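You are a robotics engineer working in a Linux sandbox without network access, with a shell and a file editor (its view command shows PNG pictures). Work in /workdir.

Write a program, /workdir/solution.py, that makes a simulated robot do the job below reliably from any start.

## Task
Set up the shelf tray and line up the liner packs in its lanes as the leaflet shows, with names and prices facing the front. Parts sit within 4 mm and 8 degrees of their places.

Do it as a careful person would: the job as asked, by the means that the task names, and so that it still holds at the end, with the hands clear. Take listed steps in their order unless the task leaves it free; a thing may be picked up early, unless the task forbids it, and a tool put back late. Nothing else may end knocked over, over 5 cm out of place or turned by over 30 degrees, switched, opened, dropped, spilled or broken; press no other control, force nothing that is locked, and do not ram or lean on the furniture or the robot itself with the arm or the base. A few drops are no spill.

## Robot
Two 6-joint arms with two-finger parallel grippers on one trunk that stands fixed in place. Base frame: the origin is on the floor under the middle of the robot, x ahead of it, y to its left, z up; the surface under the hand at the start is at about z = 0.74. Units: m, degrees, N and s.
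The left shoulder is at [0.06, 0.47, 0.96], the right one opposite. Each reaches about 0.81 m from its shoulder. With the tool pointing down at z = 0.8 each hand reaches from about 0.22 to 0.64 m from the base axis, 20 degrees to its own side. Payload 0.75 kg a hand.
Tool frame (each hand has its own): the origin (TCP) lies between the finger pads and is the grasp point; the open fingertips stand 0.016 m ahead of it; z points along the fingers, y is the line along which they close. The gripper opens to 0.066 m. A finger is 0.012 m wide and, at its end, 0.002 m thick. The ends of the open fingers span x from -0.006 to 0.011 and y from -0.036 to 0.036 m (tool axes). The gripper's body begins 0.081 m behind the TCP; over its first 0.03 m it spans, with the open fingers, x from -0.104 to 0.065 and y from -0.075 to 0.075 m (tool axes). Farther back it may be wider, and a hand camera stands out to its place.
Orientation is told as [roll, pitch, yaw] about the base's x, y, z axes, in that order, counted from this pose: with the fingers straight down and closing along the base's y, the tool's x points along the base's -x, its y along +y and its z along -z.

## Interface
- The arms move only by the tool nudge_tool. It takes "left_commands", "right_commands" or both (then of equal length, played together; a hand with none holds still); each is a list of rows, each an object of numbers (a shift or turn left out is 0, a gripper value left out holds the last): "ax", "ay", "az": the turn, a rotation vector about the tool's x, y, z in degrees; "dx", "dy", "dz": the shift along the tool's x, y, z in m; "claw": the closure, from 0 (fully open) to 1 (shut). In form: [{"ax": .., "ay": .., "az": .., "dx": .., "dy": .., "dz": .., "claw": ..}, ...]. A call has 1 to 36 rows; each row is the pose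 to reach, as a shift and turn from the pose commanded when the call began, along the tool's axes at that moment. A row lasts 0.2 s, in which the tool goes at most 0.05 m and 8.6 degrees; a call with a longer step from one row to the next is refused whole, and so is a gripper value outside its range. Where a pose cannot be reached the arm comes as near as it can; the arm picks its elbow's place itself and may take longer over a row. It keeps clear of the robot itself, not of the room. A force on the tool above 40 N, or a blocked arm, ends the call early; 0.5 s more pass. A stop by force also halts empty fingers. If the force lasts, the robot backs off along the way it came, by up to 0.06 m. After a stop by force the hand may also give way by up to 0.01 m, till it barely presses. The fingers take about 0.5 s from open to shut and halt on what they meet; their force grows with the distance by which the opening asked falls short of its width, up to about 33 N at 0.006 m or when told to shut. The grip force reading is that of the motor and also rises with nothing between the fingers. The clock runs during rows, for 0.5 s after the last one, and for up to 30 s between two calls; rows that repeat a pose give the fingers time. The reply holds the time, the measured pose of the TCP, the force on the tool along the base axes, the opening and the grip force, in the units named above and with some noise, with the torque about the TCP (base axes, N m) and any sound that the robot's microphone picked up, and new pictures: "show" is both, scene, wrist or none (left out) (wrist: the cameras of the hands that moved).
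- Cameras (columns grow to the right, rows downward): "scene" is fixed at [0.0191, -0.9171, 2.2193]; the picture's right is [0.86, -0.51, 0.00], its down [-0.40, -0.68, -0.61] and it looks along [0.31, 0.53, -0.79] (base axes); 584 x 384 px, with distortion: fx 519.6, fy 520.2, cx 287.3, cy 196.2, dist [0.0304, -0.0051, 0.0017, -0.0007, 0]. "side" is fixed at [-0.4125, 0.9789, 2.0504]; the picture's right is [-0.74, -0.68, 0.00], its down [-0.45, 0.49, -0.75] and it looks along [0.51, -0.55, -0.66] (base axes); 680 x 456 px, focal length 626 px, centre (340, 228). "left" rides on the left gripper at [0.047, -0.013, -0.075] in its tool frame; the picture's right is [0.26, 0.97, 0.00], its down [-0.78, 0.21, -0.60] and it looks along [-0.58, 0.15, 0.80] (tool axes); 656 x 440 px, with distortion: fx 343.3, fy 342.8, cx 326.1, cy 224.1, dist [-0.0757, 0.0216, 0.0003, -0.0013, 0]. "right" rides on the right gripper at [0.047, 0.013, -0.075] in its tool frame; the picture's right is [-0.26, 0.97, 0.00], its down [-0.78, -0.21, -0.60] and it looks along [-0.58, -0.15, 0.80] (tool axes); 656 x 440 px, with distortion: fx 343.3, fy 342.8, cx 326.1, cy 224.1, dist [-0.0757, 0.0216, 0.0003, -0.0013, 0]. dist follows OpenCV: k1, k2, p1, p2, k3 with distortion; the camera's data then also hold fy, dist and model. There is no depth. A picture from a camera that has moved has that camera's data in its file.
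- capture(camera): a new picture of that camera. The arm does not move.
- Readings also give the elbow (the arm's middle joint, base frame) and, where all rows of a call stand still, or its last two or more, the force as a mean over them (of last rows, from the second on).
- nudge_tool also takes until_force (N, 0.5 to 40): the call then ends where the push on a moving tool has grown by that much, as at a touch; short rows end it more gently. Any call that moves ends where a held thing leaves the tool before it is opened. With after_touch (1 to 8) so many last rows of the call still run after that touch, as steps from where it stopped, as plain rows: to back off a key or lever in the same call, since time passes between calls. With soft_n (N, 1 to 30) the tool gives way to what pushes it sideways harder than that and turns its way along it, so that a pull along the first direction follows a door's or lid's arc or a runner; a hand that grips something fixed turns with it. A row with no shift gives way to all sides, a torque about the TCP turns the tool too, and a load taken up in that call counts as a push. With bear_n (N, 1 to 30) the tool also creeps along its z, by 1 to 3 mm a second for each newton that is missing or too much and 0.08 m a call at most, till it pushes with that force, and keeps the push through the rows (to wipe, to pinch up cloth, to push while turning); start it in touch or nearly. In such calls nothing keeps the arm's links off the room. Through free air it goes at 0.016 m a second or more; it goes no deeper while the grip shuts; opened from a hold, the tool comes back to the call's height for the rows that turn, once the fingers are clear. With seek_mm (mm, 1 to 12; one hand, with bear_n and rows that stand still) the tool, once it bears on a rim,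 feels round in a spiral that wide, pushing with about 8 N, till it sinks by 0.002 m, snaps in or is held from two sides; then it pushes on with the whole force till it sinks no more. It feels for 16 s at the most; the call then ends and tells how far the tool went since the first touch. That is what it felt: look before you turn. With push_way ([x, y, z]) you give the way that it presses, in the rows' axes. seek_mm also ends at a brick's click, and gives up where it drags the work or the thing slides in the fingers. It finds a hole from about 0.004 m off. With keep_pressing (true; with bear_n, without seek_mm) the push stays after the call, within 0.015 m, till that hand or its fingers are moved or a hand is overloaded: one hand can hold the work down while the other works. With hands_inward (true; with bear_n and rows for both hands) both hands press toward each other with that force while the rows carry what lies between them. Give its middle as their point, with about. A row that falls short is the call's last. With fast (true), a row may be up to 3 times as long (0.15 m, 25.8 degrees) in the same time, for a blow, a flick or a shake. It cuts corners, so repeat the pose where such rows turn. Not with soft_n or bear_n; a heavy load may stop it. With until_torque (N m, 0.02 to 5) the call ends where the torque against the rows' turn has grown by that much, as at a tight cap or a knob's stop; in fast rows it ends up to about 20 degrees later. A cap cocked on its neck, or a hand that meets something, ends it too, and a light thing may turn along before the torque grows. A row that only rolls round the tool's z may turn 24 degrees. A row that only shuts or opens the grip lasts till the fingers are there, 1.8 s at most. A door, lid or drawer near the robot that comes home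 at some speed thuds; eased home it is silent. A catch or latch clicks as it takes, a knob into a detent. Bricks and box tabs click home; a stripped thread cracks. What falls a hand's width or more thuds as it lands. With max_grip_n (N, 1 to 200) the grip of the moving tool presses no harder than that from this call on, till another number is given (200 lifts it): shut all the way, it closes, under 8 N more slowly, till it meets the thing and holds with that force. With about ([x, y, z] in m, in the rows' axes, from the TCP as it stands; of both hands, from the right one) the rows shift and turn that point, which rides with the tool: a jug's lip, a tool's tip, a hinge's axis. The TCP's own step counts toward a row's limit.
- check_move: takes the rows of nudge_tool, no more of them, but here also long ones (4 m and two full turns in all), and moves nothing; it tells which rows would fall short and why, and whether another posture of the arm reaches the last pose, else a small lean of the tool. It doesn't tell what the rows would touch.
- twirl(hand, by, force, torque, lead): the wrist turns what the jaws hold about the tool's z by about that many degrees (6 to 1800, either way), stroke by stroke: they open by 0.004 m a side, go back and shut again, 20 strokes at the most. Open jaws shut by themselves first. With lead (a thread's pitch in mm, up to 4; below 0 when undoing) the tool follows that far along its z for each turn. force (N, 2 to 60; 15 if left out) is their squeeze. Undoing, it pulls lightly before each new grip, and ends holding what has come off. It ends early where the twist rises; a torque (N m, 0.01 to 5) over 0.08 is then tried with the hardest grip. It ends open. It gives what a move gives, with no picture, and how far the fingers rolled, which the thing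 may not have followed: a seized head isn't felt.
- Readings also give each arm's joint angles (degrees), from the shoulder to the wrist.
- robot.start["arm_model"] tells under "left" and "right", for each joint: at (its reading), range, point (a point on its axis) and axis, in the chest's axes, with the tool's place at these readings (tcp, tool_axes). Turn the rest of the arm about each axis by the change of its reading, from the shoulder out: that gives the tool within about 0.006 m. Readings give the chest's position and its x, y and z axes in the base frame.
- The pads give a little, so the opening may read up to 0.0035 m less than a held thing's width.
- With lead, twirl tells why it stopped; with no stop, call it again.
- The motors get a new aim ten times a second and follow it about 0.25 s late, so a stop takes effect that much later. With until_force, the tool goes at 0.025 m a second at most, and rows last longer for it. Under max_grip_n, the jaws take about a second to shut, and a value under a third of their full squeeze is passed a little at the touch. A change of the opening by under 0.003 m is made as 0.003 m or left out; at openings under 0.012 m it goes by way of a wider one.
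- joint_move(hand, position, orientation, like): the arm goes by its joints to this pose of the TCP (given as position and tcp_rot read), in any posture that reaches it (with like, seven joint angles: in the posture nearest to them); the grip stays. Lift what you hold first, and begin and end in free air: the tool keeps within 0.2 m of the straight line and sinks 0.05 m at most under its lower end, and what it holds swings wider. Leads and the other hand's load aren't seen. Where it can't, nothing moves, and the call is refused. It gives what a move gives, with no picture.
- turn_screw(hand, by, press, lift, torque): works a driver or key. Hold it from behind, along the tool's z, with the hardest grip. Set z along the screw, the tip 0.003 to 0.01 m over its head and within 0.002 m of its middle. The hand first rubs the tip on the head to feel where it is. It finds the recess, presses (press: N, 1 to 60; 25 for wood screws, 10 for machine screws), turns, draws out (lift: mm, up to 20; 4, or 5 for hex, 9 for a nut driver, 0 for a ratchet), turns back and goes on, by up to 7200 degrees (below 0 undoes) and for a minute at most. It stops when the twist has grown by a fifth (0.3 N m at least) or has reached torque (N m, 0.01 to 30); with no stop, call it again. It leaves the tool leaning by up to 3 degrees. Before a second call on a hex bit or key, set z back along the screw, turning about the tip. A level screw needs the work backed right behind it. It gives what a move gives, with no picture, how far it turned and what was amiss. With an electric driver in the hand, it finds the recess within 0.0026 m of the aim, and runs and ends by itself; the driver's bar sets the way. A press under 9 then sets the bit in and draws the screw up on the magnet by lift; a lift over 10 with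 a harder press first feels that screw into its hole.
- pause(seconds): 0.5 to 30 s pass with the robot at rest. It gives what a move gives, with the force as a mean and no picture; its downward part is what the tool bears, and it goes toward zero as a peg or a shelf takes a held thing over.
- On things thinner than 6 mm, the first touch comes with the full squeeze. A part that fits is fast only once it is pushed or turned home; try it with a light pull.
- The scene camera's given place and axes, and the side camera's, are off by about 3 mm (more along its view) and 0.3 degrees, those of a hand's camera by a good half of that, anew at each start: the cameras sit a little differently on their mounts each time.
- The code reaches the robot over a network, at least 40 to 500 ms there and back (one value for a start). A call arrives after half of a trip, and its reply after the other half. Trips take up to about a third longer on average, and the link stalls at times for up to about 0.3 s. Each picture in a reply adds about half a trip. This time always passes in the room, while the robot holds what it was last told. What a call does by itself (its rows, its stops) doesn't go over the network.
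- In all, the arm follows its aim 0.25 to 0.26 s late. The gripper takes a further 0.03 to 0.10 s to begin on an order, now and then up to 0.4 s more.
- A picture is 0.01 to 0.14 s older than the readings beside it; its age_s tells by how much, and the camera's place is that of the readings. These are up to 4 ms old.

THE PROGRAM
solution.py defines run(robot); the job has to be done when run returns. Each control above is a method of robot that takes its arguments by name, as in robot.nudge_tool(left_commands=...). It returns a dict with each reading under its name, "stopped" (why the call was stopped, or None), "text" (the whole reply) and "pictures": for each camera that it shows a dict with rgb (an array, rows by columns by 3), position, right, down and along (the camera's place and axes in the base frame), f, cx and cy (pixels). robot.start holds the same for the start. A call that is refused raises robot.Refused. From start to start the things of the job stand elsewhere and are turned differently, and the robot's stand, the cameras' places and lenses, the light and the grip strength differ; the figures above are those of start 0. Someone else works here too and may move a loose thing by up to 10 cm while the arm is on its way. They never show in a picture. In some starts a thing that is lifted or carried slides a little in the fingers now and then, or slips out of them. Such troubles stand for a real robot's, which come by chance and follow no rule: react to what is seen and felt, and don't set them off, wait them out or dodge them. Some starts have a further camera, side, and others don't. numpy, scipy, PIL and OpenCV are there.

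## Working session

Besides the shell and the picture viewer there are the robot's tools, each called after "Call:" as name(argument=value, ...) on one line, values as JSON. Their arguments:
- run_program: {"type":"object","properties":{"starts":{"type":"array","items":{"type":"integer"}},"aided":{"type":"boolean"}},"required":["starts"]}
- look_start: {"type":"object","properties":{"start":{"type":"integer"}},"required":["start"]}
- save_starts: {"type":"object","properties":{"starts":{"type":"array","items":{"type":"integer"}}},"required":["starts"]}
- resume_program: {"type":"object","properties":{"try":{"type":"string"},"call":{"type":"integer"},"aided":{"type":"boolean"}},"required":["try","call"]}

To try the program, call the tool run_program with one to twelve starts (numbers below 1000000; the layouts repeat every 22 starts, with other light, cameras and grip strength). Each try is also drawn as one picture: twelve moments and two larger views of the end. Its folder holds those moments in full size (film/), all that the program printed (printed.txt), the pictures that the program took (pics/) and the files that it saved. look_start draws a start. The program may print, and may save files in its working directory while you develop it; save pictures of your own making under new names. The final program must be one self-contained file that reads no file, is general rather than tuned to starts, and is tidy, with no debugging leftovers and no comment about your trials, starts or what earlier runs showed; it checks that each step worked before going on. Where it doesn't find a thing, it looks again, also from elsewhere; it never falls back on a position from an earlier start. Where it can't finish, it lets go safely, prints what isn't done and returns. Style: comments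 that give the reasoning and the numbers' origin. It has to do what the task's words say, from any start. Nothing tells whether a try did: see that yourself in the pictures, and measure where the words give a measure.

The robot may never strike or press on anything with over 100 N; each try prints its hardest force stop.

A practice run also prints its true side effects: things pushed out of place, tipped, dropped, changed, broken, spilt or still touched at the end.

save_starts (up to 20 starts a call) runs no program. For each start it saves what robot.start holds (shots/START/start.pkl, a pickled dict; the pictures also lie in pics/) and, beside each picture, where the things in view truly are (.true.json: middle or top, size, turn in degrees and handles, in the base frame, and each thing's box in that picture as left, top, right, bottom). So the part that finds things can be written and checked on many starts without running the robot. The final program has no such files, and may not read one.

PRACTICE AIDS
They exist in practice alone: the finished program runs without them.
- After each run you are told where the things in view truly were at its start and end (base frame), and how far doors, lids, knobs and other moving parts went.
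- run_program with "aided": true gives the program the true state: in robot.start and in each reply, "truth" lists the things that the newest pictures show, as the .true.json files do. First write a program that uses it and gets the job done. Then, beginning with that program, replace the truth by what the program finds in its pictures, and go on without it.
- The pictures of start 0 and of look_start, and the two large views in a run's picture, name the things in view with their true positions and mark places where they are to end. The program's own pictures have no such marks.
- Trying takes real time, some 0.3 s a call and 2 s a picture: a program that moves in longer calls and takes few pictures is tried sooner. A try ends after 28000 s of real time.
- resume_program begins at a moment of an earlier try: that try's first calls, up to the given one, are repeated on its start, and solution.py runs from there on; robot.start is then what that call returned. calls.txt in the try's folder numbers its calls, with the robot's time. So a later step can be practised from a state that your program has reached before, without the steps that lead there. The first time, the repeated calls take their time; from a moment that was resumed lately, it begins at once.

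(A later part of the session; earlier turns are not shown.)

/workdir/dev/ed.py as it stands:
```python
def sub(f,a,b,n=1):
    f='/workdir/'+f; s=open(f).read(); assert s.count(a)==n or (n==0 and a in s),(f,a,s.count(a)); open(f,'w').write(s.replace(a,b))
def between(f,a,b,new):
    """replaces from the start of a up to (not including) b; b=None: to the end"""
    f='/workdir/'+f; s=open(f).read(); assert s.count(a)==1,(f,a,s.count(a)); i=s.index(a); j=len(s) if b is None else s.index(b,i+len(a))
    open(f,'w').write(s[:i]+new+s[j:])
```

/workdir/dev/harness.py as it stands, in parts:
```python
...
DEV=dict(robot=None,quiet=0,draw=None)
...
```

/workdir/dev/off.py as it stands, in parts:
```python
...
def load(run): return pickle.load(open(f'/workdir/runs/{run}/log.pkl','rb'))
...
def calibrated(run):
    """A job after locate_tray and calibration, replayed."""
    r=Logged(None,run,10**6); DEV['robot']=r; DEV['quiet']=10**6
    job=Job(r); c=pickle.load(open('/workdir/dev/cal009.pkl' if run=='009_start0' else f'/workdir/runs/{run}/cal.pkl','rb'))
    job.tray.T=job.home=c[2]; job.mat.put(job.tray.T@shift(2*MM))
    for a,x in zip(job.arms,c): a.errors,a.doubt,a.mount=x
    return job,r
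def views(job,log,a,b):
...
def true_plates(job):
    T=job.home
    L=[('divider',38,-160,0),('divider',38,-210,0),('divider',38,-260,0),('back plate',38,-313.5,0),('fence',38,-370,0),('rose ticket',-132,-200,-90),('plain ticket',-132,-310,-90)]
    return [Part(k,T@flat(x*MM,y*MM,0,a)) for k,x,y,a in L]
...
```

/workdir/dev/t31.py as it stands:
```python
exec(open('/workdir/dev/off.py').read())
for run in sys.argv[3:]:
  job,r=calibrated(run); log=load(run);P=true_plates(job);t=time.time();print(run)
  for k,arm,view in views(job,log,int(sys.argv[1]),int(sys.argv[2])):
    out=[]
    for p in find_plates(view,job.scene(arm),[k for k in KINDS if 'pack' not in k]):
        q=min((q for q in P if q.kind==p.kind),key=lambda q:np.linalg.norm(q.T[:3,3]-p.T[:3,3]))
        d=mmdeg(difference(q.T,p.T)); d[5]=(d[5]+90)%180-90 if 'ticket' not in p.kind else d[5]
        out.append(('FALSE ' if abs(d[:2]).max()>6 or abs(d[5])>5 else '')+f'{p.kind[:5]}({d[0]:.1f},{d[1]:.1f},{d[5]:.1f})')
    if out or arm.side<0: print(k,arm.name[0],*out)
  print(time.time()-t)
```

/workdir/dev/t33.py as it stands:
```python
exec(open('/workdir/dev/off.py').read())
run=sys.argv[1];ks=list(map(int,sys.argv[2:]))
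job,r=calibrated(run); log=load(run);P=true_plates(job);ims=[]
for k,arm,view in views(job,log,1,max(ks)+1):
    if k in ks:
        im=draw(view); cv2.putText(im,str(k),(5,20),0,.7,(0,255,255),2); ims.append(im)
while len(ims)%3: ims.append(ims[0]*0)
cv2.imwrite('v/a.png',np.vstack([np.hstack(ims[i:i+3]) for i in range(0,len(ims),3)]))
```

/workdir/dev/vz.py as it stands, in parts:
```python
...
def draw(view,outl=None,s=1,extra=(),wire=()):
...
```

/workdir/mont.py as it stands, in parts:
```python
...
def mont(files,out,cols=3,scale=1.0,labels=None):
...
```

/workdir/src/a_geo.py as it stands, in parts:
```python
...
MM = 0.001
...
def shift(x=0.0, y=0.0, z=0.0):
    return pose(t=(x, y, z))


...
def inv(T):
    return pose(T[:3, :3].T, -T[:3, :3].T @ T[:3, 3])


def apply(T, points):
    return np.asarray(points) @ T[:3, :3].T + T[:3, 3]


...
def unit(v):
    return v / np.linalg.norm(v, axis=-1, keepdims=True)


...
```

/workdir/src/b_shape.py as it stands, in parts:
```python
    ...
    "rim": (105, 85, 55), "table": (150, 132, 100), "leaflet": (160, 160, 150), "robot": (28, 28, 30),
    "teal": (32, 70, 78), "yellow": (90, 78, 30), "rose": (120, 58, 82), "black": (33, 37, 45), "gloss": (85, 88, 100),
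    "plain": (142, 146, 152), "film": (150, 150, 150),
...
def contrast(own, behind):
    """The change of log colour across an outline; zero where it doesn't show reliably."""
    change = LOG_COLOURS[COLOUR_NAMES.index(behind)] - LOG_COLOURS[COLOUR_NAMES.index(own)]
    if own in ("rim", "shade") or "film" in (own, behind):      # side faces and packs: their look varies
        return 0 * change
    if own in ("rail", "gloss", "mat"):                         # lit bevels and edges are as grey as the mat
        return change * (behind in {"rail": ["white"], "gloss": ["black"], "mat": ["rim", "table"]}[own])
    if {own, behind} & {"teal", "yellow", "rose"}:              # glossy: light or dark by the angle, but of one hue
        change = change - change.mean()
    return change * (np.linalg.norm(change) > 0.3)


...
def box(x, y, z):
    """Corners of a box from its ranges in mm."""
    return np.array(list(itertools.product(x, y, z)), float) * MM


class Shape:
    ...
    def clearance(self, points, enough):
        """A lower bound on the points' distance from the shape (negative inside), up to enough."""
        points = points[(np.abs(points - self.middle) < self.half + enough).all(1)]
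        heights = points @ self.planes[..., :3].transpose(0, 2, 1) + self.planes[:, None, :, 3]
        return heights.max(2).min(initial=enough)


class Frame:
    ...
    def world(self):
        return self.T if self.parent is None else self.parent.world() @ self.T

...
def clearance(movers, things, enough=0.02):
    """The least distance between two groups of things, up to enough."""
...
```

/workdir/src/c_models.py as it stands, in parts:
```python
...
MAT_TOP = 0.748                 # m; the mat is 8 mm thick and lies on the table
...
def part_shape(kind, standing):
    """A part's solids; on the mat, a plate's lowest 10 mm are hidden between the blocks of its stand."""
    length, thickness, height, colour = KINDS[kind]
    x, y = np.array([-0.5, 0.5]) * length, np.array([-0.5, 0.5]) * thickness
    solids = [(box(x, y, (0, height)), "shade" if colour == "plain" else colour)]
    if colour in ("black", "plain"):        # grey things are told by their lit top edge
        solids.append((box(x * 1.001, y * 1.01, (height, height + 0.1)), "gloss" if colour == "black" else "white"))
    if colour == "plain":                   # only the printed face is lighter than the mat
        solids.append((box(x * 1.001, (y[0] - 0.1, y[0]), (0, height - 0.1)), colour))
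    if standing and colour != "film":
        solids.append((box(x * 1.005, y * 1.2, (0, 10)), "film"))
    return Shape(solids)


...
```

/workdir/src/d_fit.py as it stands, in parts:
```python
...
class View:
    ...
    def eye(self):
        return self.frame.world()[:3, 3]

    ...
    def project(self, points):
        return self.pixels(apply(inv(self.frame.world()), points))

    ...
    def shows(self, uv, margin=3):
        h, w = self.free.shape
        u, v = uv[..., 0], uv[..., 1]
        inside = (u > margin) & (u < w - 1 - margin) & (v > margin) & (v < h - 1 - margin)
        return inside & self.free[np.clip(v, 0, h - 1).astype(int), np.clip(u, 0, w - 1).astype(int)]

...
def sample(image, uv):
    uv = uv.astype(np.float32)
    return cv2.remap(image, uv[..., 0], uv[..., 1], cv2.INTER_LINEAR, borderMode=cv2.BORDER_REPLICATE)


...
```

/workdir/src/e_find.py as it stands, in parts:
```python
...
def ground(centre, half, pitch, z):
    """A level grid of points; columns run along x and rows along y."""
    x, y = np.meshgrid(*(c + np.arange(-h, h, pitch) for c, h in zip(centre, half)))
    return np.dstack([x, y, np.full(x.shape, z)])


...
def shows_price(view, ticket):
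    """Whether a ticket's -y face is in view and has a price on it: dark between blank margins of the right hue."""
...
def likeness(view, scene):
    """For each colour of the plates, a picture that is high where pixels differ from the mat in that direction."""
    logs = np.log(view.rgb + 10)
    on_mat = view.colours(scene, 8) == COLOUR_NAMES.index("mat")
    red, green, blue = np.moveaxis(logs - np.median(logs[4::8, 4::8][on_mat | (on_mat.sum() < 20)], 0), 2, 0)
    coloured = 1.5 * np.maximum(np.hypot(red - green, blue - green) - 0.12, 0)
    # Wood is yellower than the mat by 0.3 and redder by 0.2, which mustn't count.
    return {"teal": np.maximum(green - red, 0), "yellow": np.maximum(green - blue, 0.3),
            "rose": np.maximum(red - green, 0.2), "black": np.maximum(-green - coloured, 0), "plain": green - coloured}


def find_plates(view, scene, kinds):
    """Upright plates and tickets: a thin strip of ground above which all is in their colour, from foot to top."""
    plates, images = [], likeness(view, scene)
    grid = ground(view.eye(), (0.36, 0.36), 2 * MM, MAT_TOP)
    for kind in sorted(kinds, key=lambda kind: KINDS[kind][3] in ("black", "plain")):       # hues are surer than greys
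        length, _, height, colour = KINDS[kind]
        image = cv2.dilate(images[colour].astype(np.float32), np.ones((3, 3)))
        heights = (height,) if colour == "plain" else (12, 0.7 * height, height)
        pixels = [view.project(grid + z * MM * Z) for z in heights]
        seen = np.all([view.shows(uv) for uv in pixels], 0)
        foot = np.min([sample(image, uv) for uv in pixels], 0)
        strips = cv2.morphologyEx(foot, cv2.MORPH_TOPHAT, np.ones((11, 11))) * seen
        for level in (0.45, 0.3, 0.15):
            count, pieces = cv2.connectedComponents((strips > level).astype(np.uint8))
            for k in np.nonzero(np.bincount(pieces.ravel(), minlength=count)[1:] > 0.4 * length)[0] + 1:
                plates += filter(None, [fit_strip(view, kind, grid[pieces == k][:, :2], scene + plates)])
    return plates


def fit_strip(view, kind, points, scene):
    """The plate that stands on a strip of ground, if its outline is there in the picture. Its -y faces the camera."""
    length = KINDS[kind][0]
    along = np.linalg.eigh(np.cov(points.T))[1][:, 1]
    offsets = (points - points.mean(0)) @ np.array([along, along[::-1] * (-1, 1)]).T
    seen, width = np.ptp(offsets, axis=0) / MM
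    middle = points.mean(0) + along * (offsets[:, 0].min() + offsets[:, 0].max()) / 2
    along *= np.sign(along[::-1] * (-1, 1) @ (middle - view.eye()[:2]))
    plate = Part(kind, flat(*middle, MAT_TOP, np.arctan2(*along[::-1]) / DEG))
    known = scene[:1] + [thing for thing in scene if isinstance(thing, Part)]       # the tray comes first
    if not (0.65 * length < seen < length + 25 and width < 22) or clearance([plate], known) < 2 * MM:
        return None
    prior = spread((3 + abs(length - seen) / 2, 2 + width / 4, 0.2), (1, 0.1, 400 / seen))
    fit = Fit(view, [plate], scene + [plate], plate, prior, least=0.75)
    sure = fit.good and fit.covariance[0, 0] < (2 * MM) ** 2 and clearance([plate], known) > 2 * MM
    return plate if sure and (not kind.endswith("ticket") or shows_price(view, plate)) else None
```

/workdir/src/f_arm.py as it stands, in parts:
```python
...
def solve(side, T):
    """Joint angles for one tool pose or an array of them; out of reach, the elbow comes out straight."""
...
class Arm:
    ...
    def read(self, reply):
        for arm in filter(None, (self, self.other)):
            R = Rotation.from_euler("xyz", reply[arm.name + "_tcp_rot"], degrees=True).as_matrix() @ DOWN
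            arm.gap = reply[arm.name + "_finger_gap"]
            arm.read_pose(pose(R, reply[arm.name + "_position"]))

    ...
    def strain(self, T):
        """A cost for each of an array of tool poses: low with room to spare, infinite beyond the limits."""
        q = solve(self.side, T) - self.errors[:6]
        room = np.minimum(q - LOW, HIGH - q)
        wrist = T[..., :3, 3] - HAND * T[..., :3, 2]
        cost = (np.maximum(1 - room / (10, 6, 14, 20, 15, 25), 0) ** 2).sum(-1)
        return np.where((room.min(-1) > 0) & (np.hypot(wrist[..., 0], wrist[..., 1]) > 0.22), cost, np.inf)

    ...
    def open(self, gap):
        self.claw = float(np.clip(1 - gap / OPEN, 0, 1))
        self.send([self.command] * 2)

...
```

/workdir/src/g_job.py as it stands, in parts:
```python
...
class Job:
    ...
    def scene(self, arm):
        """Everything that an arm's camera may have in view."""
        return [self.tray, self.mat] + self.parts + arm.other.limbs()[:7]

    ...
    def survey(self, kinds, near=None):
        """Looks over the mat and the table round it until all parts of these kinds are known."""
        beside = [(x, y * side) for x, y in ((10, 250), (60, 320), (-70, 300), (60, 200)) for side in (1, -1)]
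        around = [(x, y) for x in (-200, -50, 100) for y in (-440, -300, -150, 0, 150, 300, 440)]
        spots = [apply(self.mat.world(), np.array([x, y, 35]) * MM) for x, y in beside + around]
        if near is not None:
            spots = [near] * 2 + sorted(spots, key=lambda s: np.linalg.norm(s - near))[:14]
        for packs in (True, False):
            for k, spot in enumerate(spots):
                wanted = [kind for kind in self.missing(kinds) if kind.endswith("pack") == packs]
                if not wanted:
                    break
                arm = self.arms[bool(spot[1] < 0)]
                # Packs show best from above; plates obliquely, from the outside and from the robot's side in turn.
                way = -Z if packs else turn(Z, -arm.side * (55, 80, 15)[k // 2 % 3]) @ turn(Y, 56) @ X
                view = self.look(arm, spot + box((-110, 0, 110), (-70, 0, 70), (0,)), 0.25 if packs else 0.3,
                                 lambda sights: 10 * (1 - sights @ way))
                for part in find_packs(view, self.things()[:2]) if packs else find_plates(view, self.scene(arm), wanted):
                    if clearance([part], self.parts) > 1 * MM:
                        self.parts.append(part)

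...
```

View /workdir/v/a.png

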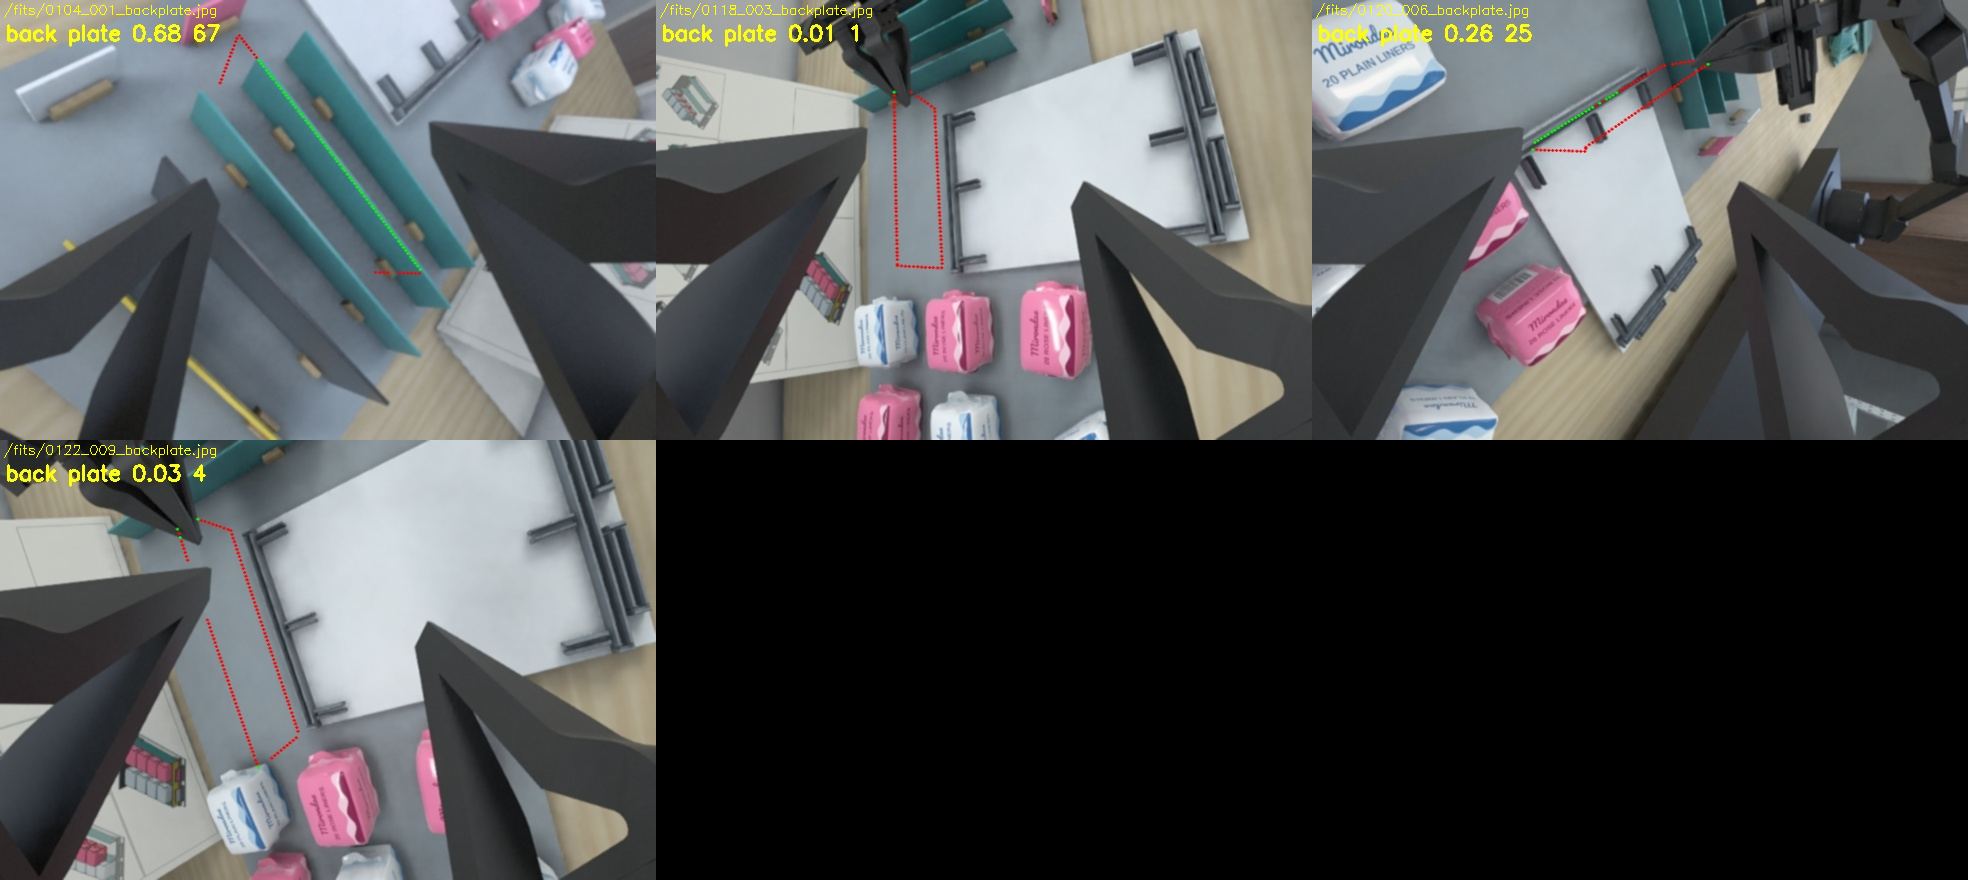

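```bash
cd /workdir && python3 dev/t31.py 44 80 013_start0; python3 - <<'E'
import pickle
log=pickle.load(open('/workdir/runs/013_start0/log.pkl','rb'))
print([(k,kw['camera'][0]) for k,(n,kw,r) in enumerate(log) if n=='capture' and 43<k<80])
E
```

```text
013_start0
47 r divid(0.2,-1.1,-0.0) divid(0.1,-0.3,0.0)
51 r divid(-0.3,-0.1,-0.0) fence(-0.1,-0.7,0.0)
55 r
61 r divid(0.1,-0.7,0.1) divid(0.2,-0.8,0.1) divid(0.0,-0.8,0.0)
65 r divid(-0.1,-0.3,0.0) divid(0.0,-0.3,0.0) fence(-0.3,-0.7,0.0)
69 r divid(0.5,0.0,0.1) divid(0.7,-0.1,0.1) FALSE back (-34.8,89.7,0.0)
74 r divid(-0.3,-0.4,0.1) divid(-0.4,-0.5,0.1) divid(-1.1,-0.7,0.1)
76 r fence(-0.9,-1.3,0.2) back (-0.3,-0.5,0.2)
78 r divid(-0.5,-0.9,0.2) divid(-1.1,-1.2,0.4) rose (2.9,-1.6,0.4) plain(2.8,-1.7,-0.1)
25.79955506324768
[(45, 'l'), (47, 'r'), (49, 'l'), (51, 'r'), (53, 'l'), (55, 'r'), (57, 'l'), (59, 'l'), (61, 'r'), (63, 'l'), (65, 'r'), (67, 'l'), (69, 'r'), (71, 'l'), (74, 'r'), (76, 'r'), (78, 'r')]
```

```bash
cd /workdir && python3 dev/t33.py 013_start0 61 65 69 74 76 78
```

```text
(no output)
```

View /workdir/v/a.png

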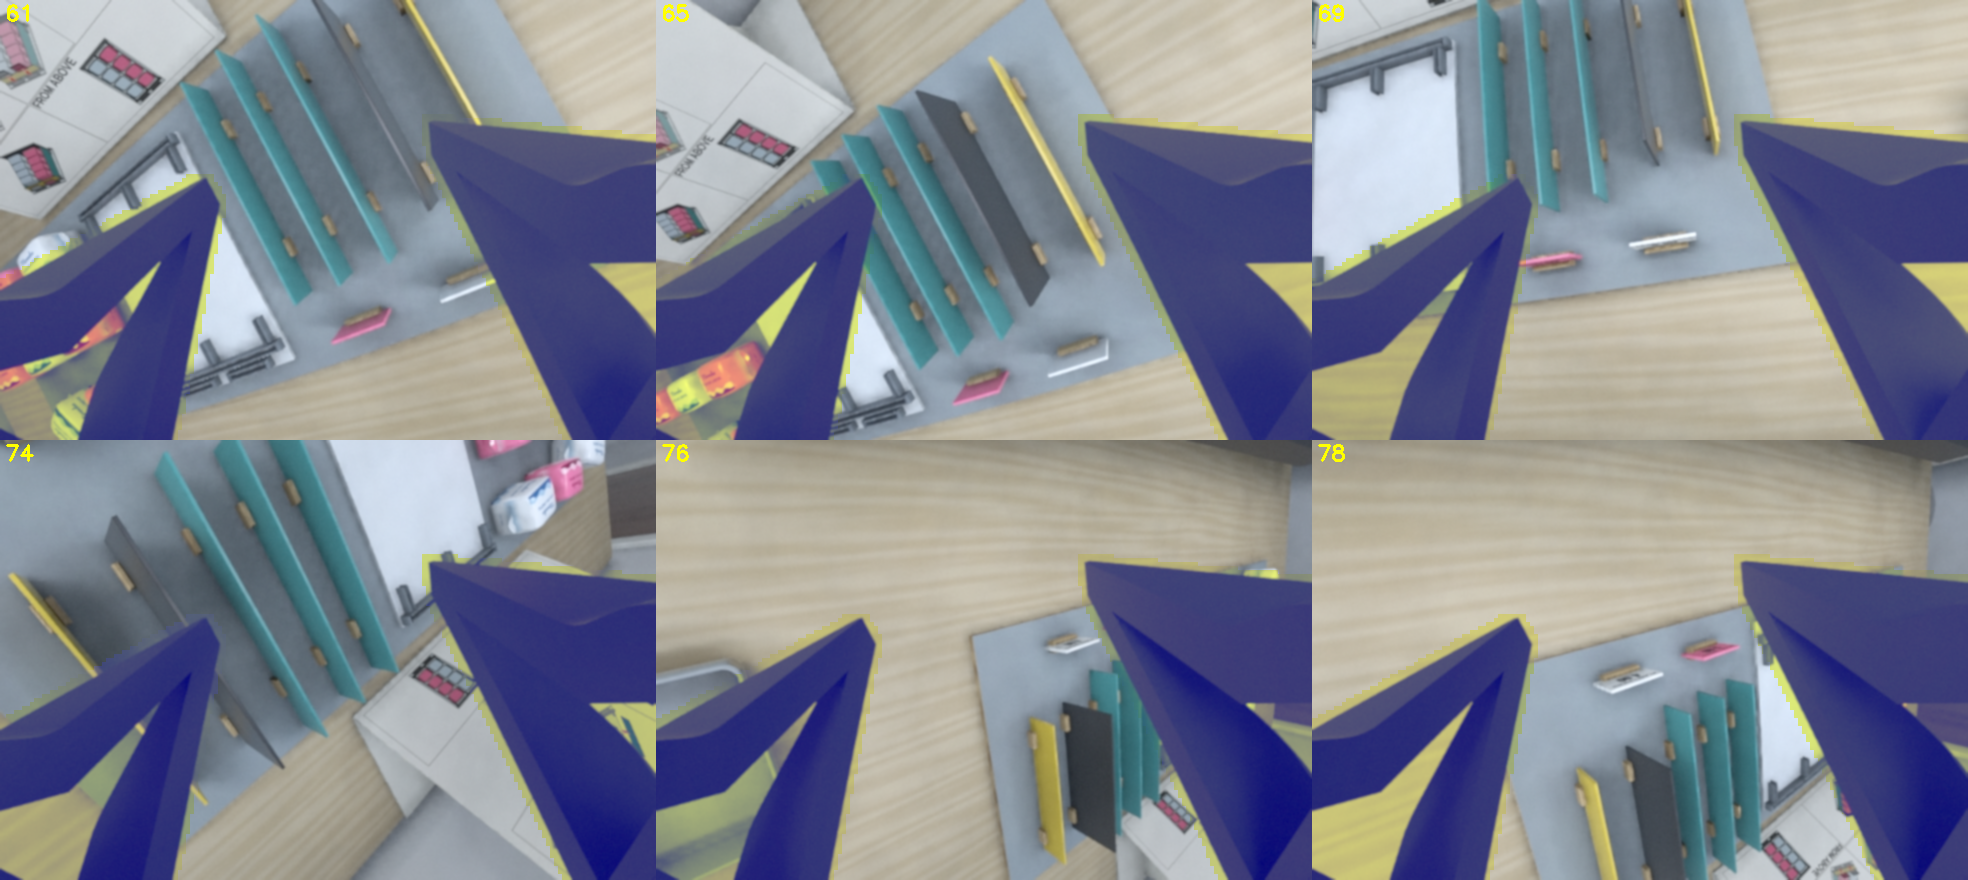

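```bash
cd /workdir && cat > dev/t36.py <<'E'
exec(open('/workdir/dev/off.py').read())
run=sys.argv[1];ks=list(map(int,sys.argv[2:]))
job,r=calibrated(run); log=load(run);ims=[];P=true_plates(job)
DEV['fits']=1;DEV['quiet']=0
for k,arm,view in views(job,log,1,max(ks)+1):
    if k in ks:
        print(k); L=likeness(view,job.scene(arm))['black']; image=cv2.dilate(L.astype(np.float32),np.ones((3,3)))
        grid = ground(view.eye(), (0.36, 0.36), 2 * MM, MAT_TOP)
        pixels = [view.project(grid + z * MM * Z) for z in (12,49,70)]
        seen = np.all([view.shows(uv) for uv in pixels], 0)
        foot = np.min([sample(image, uv) for uv in pixels], 0)
        strips = cv2.morphologyEx(foot, cv2.MORPH_TOPHAT, np.ones((11, 11))) * seen
        g=lambda a:cv2.cvtColor(np.clip(a*300,0,255).astype('uint8'),8)
        ims+= [g(L),g(foot),g(strips)]
        p=P[3]; s=unit(apply(inv(p.T),view.eye()))
        pts=apply(p.T,box(range(-80,81,20),(0,),(20,35,50,60))); print(s,np.percentile(sample(L.astype('float32'),view.project(pts)[None]),(10,50,90)))
        find_plates(view,job.scene(arm),['back plate'])
mont(ims,'v/a.png',3)
E
python3 dev/t36.py 013_start0 65 69 74 76 78
```

```text
65
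[-0.1 -0.3  1. ] [0.5 0.5 0.5]
[0]     fit back plate BAD 0.55 n=42 moved [-0.5  3.6  0.  -0.6  0.   0.1] sd [0.7 1.1 0.2 0.9 0.1 0.3]
[0]     fit back plate BAD 0.55 n=42 moved [-0.5  3.7  0.  -0.4  0.  -0.2] sd [0.6 1.1 0.2 0.9 0.1 0.3]
69
[-0.5 -0.1  0.8] [0.1 0.2 0.2]
[0]     fit back plate ok 0.80 n=55 moved [-6.4 19.4  0.  -0.8  0.  -0.9] sd [0.7 1.2 0.2 0.9 0.1 0.2]
74
[-0.2 -0.1  1. ] [0.1 0.2 0.8]
76
[-0.5 -0.6  0.6] [0.6 0.7 0.7]
[0]     fit back plate ok 1.00 n=56 moved [32.   9.4  0.  -0.8 -0.   1.6] sd [0.6 1.1 0.2 0.9 0.1 0.2]
[0]     fit back plate ok 1.00 n=55 moved [ 6.   7.5  0.  -0.8  0.   0. ] sd [0.6 1.2 0.2 0.9 0.1 0.3]
78
[-0.6 -0.4  0.7] [0.6 0.7 0.7]
[0]     fit back plate BAD 0.21 n=15 moved [-39.7  13.6   0.   -0.4  -0.    2.4] sd [0.8 1.3 0.2 1.  0.1 0.6]
[0]     fit back plate BAD 0.71 n=32 moved [ 0.5 29.9  0.  -0.8  0.  -0.3] sd [34.2  1.3  0.2  1.   0.1  0.4]
```

View /workdir/v/a.png

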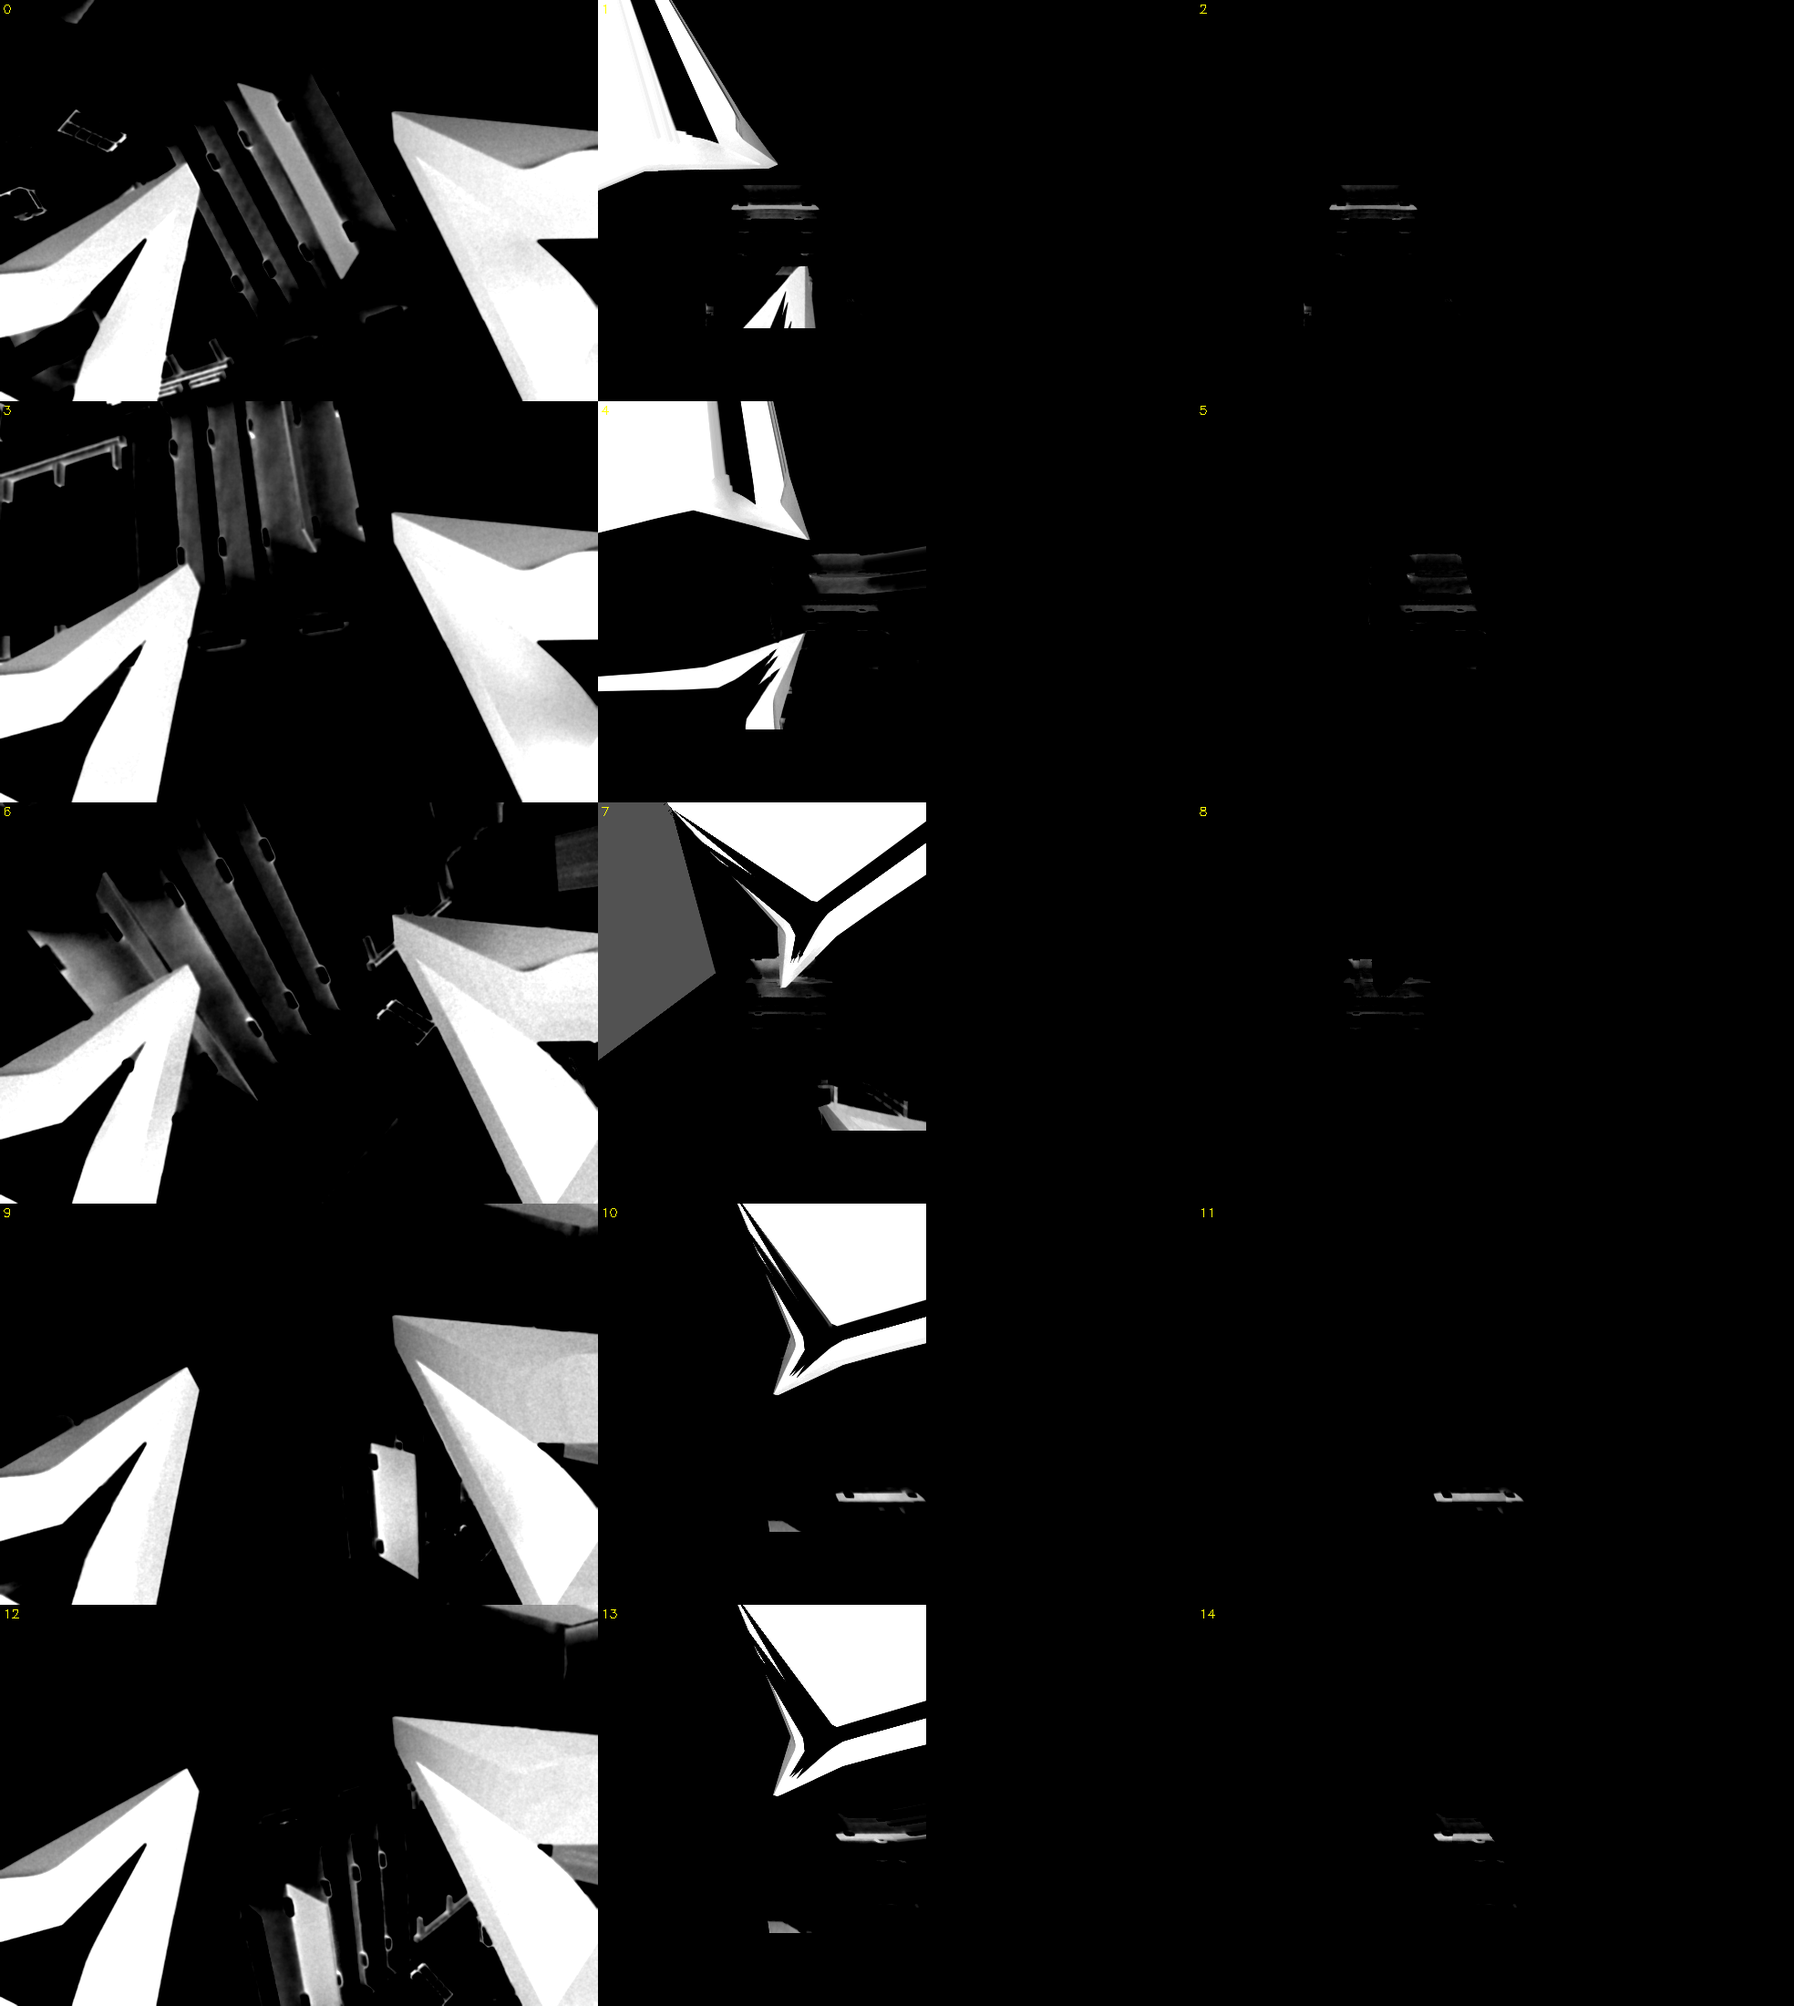

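```bash
cd /workdir && cat > dev/t37.py <<'E'
exec(open('/workdir/dev/off.py').read())
ims=[]
for run,ks in (('013_start0',(61,65,74,76,78,104)),('009_start0',(47,51,59,69,99,101))):
  job,r=calibrated(run); log=load(run);P=true_plates(job);p=P[3]
  for k,arm,view in views(job,log,1,max(ks)+1):
    if k in ks:
        for x in (-60,60,0,-85):
            c=apply(p.T,[x*MM,0,.07])
            if view.shows(view.project(c),15): break
        s=unit(apply(inv(p.T),view.eye())-[x*MM,0,.07]); sg=np.sign(s[1])
        line=apply(p.T,[[x*MM,-sg*y*MM,.07] for y in np.arange(-9,9.1,1.5)])
        print(k,s,sample(view.rgb,view.project(line)[None])[0,:,1].round().astype(int))
        u,v=view.project(c); im=cv2.getRectSubPix(draw(view),(100,100),(float(u),float(v))); ims.append(cv2.resize(im,None,fx=3,fy=3,interpolation=cv2.INTER_CUBIC))
mont(ims,'v/a.png',6)
E
python3 dev/t37.py
```

```text
61 [-0.1 -0.1  1. ] [80 73 75 77 78 78 97 93 79 78 78 79 82]
65 [ 0.1 -0.4  0.9] [55 54 54 53 53 53 60 73 86 89 88 89 90]
74 [ 0.  -0.2  1. ] [54 58 59 58 57 56 59 62 59 62 64 64 64]
76 [-0.5 -0.7  0.5] [34 33 34 38 43 51 59 68 74 78 80 83 86]
78 [-0.6 -0.5  0.6] [43 43 43 42 43 46 50 51 49 50 51 53 55]
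104 [-0.5 -0.2  0.8] [61 62 61 60 58 57 51 50 81 95 94 93 91]
47 [-0.3  0.4  0.8] [32 32 31 31 31 44 63 84 87 85 83 80 77]
51 [-0.6  0.3  0.7] [52 51 52 51 49 56 74 97 96 91 88 87 86]
59 [0.2 0.2 1. ] [ 44  47  49  50  47  52  66  93 103 100  98  95  94]
69 [-0.7 -0.4  0.6] [53 52 53 52 52 53 53 54 55 56 56 51 46]
99 [-0.1  0.   1. ] [ 70  68  65  67  76  98  86  58  96 127 102  82  84]
101 [-0.3  0.6  0.7] [23 23 22 22 24 40 48 47 49 50 53 56 57]
```

View /workdir/v/a.png

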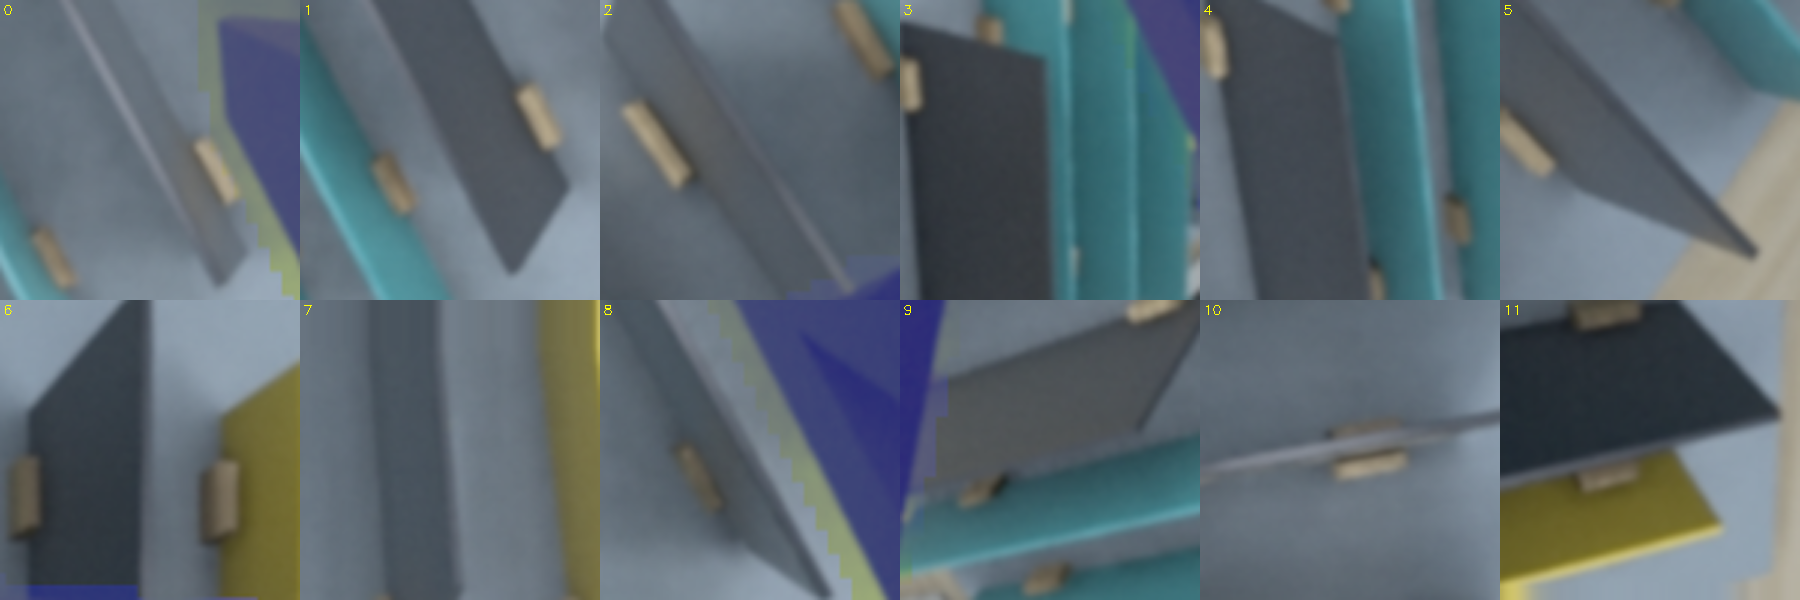

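```bash
cd /workdir && cat > /tmp/e.py <<'E'
exec(open('/workdir/dev/ed.py').read())
sub('src/b_shape.py',' "gloss": (85, 88, 100),','')
between('src/b_shape.py','    if own in ("rail", "gloss", "mat")','    if {own, behind}','''    if own in ("rail", "mat"):                                  # lit bevels are as grey as the mat
        return change * (behind in {"rail": ["white"], "mat": ["rim", "table"]}[own])
''')
between('src/c_models.py','    solids = [(box(x, y, (0, height)), "shade"','    if standing and','''    solids = [(box(x, y, (0, height)), colour)]
    if colour == "black":       # its glossy top edge shows light or dark, so the outline is put halfway across it
        solids = [(np.r_[box(x, y, (0, height - 5)), box(x, (0,), (height,))], colour)]
    if colour == "plain":       # only its top edge and its printed face are lighter than the mat
        solids = [(box(x, y, (0, height)), "shade"), (box(x * 1.001, y * 1.01, (height, height + 0.1)), "white"),
                  (box(x * 1.001, (y[0] - 0.1, y[0]), (0, height - 0.1)), colour)]
''')
sub('src/c_models.py','''on the mat, a plate's lowest 10 mm are hidden between the blocks of its stand.''','''on the mat, the blocks of its stand hide a ticket's lowest 10 mm.''')
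sub('src/c_models.py','''    if standing and colour != "film":''','''    if standing and kind.endswith("ticket"):''')
sub('src/e_find.py','''                plates += filter(None, [fit_strip(view, kind, grid[pieces == k][:, :2], scene + plates)])
''','''                plate = fit_strip(view, kind, grid[pieces == k][:, :2], scene + plates)
                if plate and (shows_price(view, plate) if kind.endswith("ticket") else face_is(view, plate, images[colour])):
                    plates.append(plate)
''')
sub('src/e_find.py','''    sure = fit.good and fit.covariance[0, 0] < (2 * MM) ** 2 and clearance([plate], known) > 2 * MM
    return plate if sure and (not kind.endswith("ticket") or shows_price(view, plate)) else None
''','''    return plate if fit.good and fit.covariance[0, 0] < (2 * MM) ** 2 and clearance([plate], known) > 2 * MM else None
''')
sub('src/e_find.py','''def find_plates(''','''def face_is(view, plate, like):
    """Whether a plate's face has its colour all over. Seen edge on, a black one mirrors the mat and doesn't pass."""
    uv = view.project(apply(plate.world(), box(np.linspace(-0.45, 0.45, 10) * plate.length / MM, (0,),
                                               np.array([0.5, 0.7, 0.9]) * plate.height / MM)))
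    return np.mean((sample(like, uv[None])[0] > 0.35) | ~view.shows(uv)) > 0.8


def find_plates(''')
sub('src/e_find.py','''    logs = np.log(view.rgb + 10)
    on_mat''','''    logs = np.log(view.rgb + 10)
    on_mat''')
sub('src/f_arm.py','''        q = solve(self.side, T) - self.errors[:6]
        room''','''        q = solve(self.side, shift(*-self.errors[6:9]) @ T) - self.errors[:6]
        room''')
sub('src/g_job.py','lambda sights: 10 * (1 - sights @ way))','lambda sights: 25 * (1 - sights @ way))')
E
python3 /tmp/e.py; python3 dev/t31.py 44 110 013_start0 009_start0; cat dev/fake.py
```

```text
013_start0
47 r back (0.1,-2.9,-0.1)
51 r divid(-0.3,0.2,0.0) fence(-0.1,-0.9,0.0)
55 r
61 r divid(0.1,-0.0,0.0) divid(0.2,0.3,0.1) divid(0.1,-0.4,0.0)
65 r divid(-0.1,0.4,0.0) divid(0.1,0.7,0.1) fence(-0.3,-0.7,0.0)
69 r divid(0.7,0.3,0.1) divid(1.0,0.7,0.1)
74 r divid(-0.4,0.0,0.0) divid(-0.6,0.5,0.0) divid(-0.3,0.7,0.0)
76 r fence(-0.4,-0.6,0.1) back (-1.4,-2.2,0.3)
78 r divid(-0.2,0.0,0.2) rose (2.9,-1.6,0.4) back (-1.6,-1.7,0.1) plain(2.8,-1.7,-0.1)
84 r
101 r
104 r divid(-0.3,0.7,0.1) divid(-0.4,0.9,0.1) divid(-0.4,0.3,0.1)
28.426704168319702
009_start0
47 r divid(0.0,0.2,0.0)
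51 r rose (0.3,-0.3,0.1) plain(-0.8,-0.8,-0.2)
55 r divid(0.1,0.3,0.0) fence(0.4,-1.0,-0.0)
59 r divid(-0.1,-0.1,0.0)
63 r FALSE divid(-24.7,0.3,0.0) fence(-0.1,-1.4,-0.0)
67 r divid(0.8,0.9,0.0) fence(0.8,-2.7,-0.3) plain(0.5,-0.6,-0.0)
69 r divid(1.7,1.5,0.1) plain(0.2,-0.7,-0.2)
71 r rose (0.5,0.2,0.0) plain(0.9,-0.8,-0.1)
73 r rose (0.8,-0.1,-0.1)
75 l rose (1.3,-0.2,0.4)
83 r fence(0.0,-0.1,0.0) plain(0.1,-0.6,-0.0)
85 r divid(0.5,-0.0,0.1) fence(0.3,-1.6,-0.1) rose (0.2,-0.5,0.2) plain(0.7,-0.6,0.2)
87 r rose (0.8,-0.5,-0.1) plain(1.2,-0.6,0.4)
97 r fence(0.2,0.3,0.0)
99 r divid(0.3,0.9,0.0) fence(0.1,-0.7,-0.1)
101 r
32.984620332717896
"""A kinematic stand-in for smoke tests: no pictures worth anything."""
import pickle,sys,time
exec(open('/workdir/solution.py').read())
class Fake:
    Refused=type('Refused',(Exception,),{})
    def __init__(s):
        s.start=pickle.load(open('/workdir/shots/0/start.pkl','rb'));s.r=dict(s.start)
        s.T={h:pose(Rotation.from_euler('xyz',s.r[h+'_tcp_rot'],degrees=True).as_matrix()@DOWN,s.r[h+'_position']) for h in('left','right')}
    def out(s,cam=None):
        for h,T in s.T.items(): s.r[h+'_position']=T[:3,3].tolist();s.r[h+'_tcp_rot']=Rotation.from_matrix(T[:3,:3]@DOWN).as_euler('xyz',degrees=True).tolist()
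        return dict(s.r,stopped=None,text='',pictures={cam:s.start['pictures'][cam]} if cam else {})
    def joint_move(s,hand,position,orientation,like): s.T[hand]=pose(Rotation.from_euler('xyz',orientation,degrees=True).as_matrix()@DOWN,position);return s.out()
    def capture(s,camera): return s.out(camera)
    def nudge_tool(s,**k):
        for h in s.T:
            if h+'_commands' in k:
                r=k[h+'_commands'][-1];s.T[h]=s.T[h]@step(np.array([r[a] for a in('dx','dy','dz','ax','ay','az')])*(1,1,1,DEG,DEG,DEG));s.r[h+'_finger_gap']=.066*(1-r['claw'])
        return s.out()
def world(job,y0,yaws=None):
    job.tray.T=job.home=shift(.55,y0,MAT_TOP);job.mat.put(shift(.552,y0,MAT_TOP))
    job.parts=[Part(k,flat(.588,y0-y,MAT_TOP)) for k,y in(('divider',.16),('divider',.21),('divider',.26),('back plate',.3135),('fence',.37))]
    job.parts+=[Part(k+' ticket',flat(.418,y0-y,MAT_TOP,-90)) for k,y in(('rose',.2),('plain',.31))]
    pos=[(x,y) for x in(.448,.553,.658) for y in(.165,.27,.375)][:8]
    job.parts+=[Part(('rose','plain')[i%2]+' pack',flat(x,y0+y,MAT_TOP,-90 if yaws is None else yaws[i])) for i,(x,y) in enumerate(pos)]
if __name__=='__main__':
    r=DEV['robot']=Logged(Fake());job=Job(r)
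    for a in job.arms: a.jump(job.rest(a))
    import kin
    q=np.array([20,30,70,25,50,-40.]);print(chain(-1,q)[2][:3,3]/MM,kin.fk('right',q)[0]/MM,solve(-1,chain(-1,q)[2]))
    exec(open('/workdir/dev/arm0.py').read().split('class Arm')[0].replace('def play','def kin_play'),kin.__dict__);print(np.array(play(-1,q))*10,np.array(kin.kin_play('right',q))*10)
    print((SIGHTS@AIM)[[0,1,12,60]]*10)
    for y0 in(.05,0,-.05):
        world(job,y0,np.random.default_rng(1).uniform(-180,180,8) if y0==0 else None);job.tray.T=job.home@shift(-PULL);print('y0',y0)
        for pl in job.places: pl.part=None
        for pl in job.places:
            if pl.kind=='fence': job.tray.T=job.home
            t0=time.time();out=[]
            for hop in range(4):
                taken=[p.part for p in job.places]
                ch=[pl.part] if pl.part else [p for p in job.parts if p.kind==pl.kind and p not in taken]
                (c,arm,G,dest),p=min(((job.plan(p,pl),p) for p in ch),key=lambda o:o[0][0])
                if c==np.inf: out.append('NONE '+brief(p));break
                out.append(f'{brief(p) if not hop else ""} {c:.1f} {brief(arm)} {grip_text(G)[:-8]}');pl.part=p;p.put(dest,job.tray)
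                if pl.holds(p):break
            print(round(time.time()-t0,1),*out)
```

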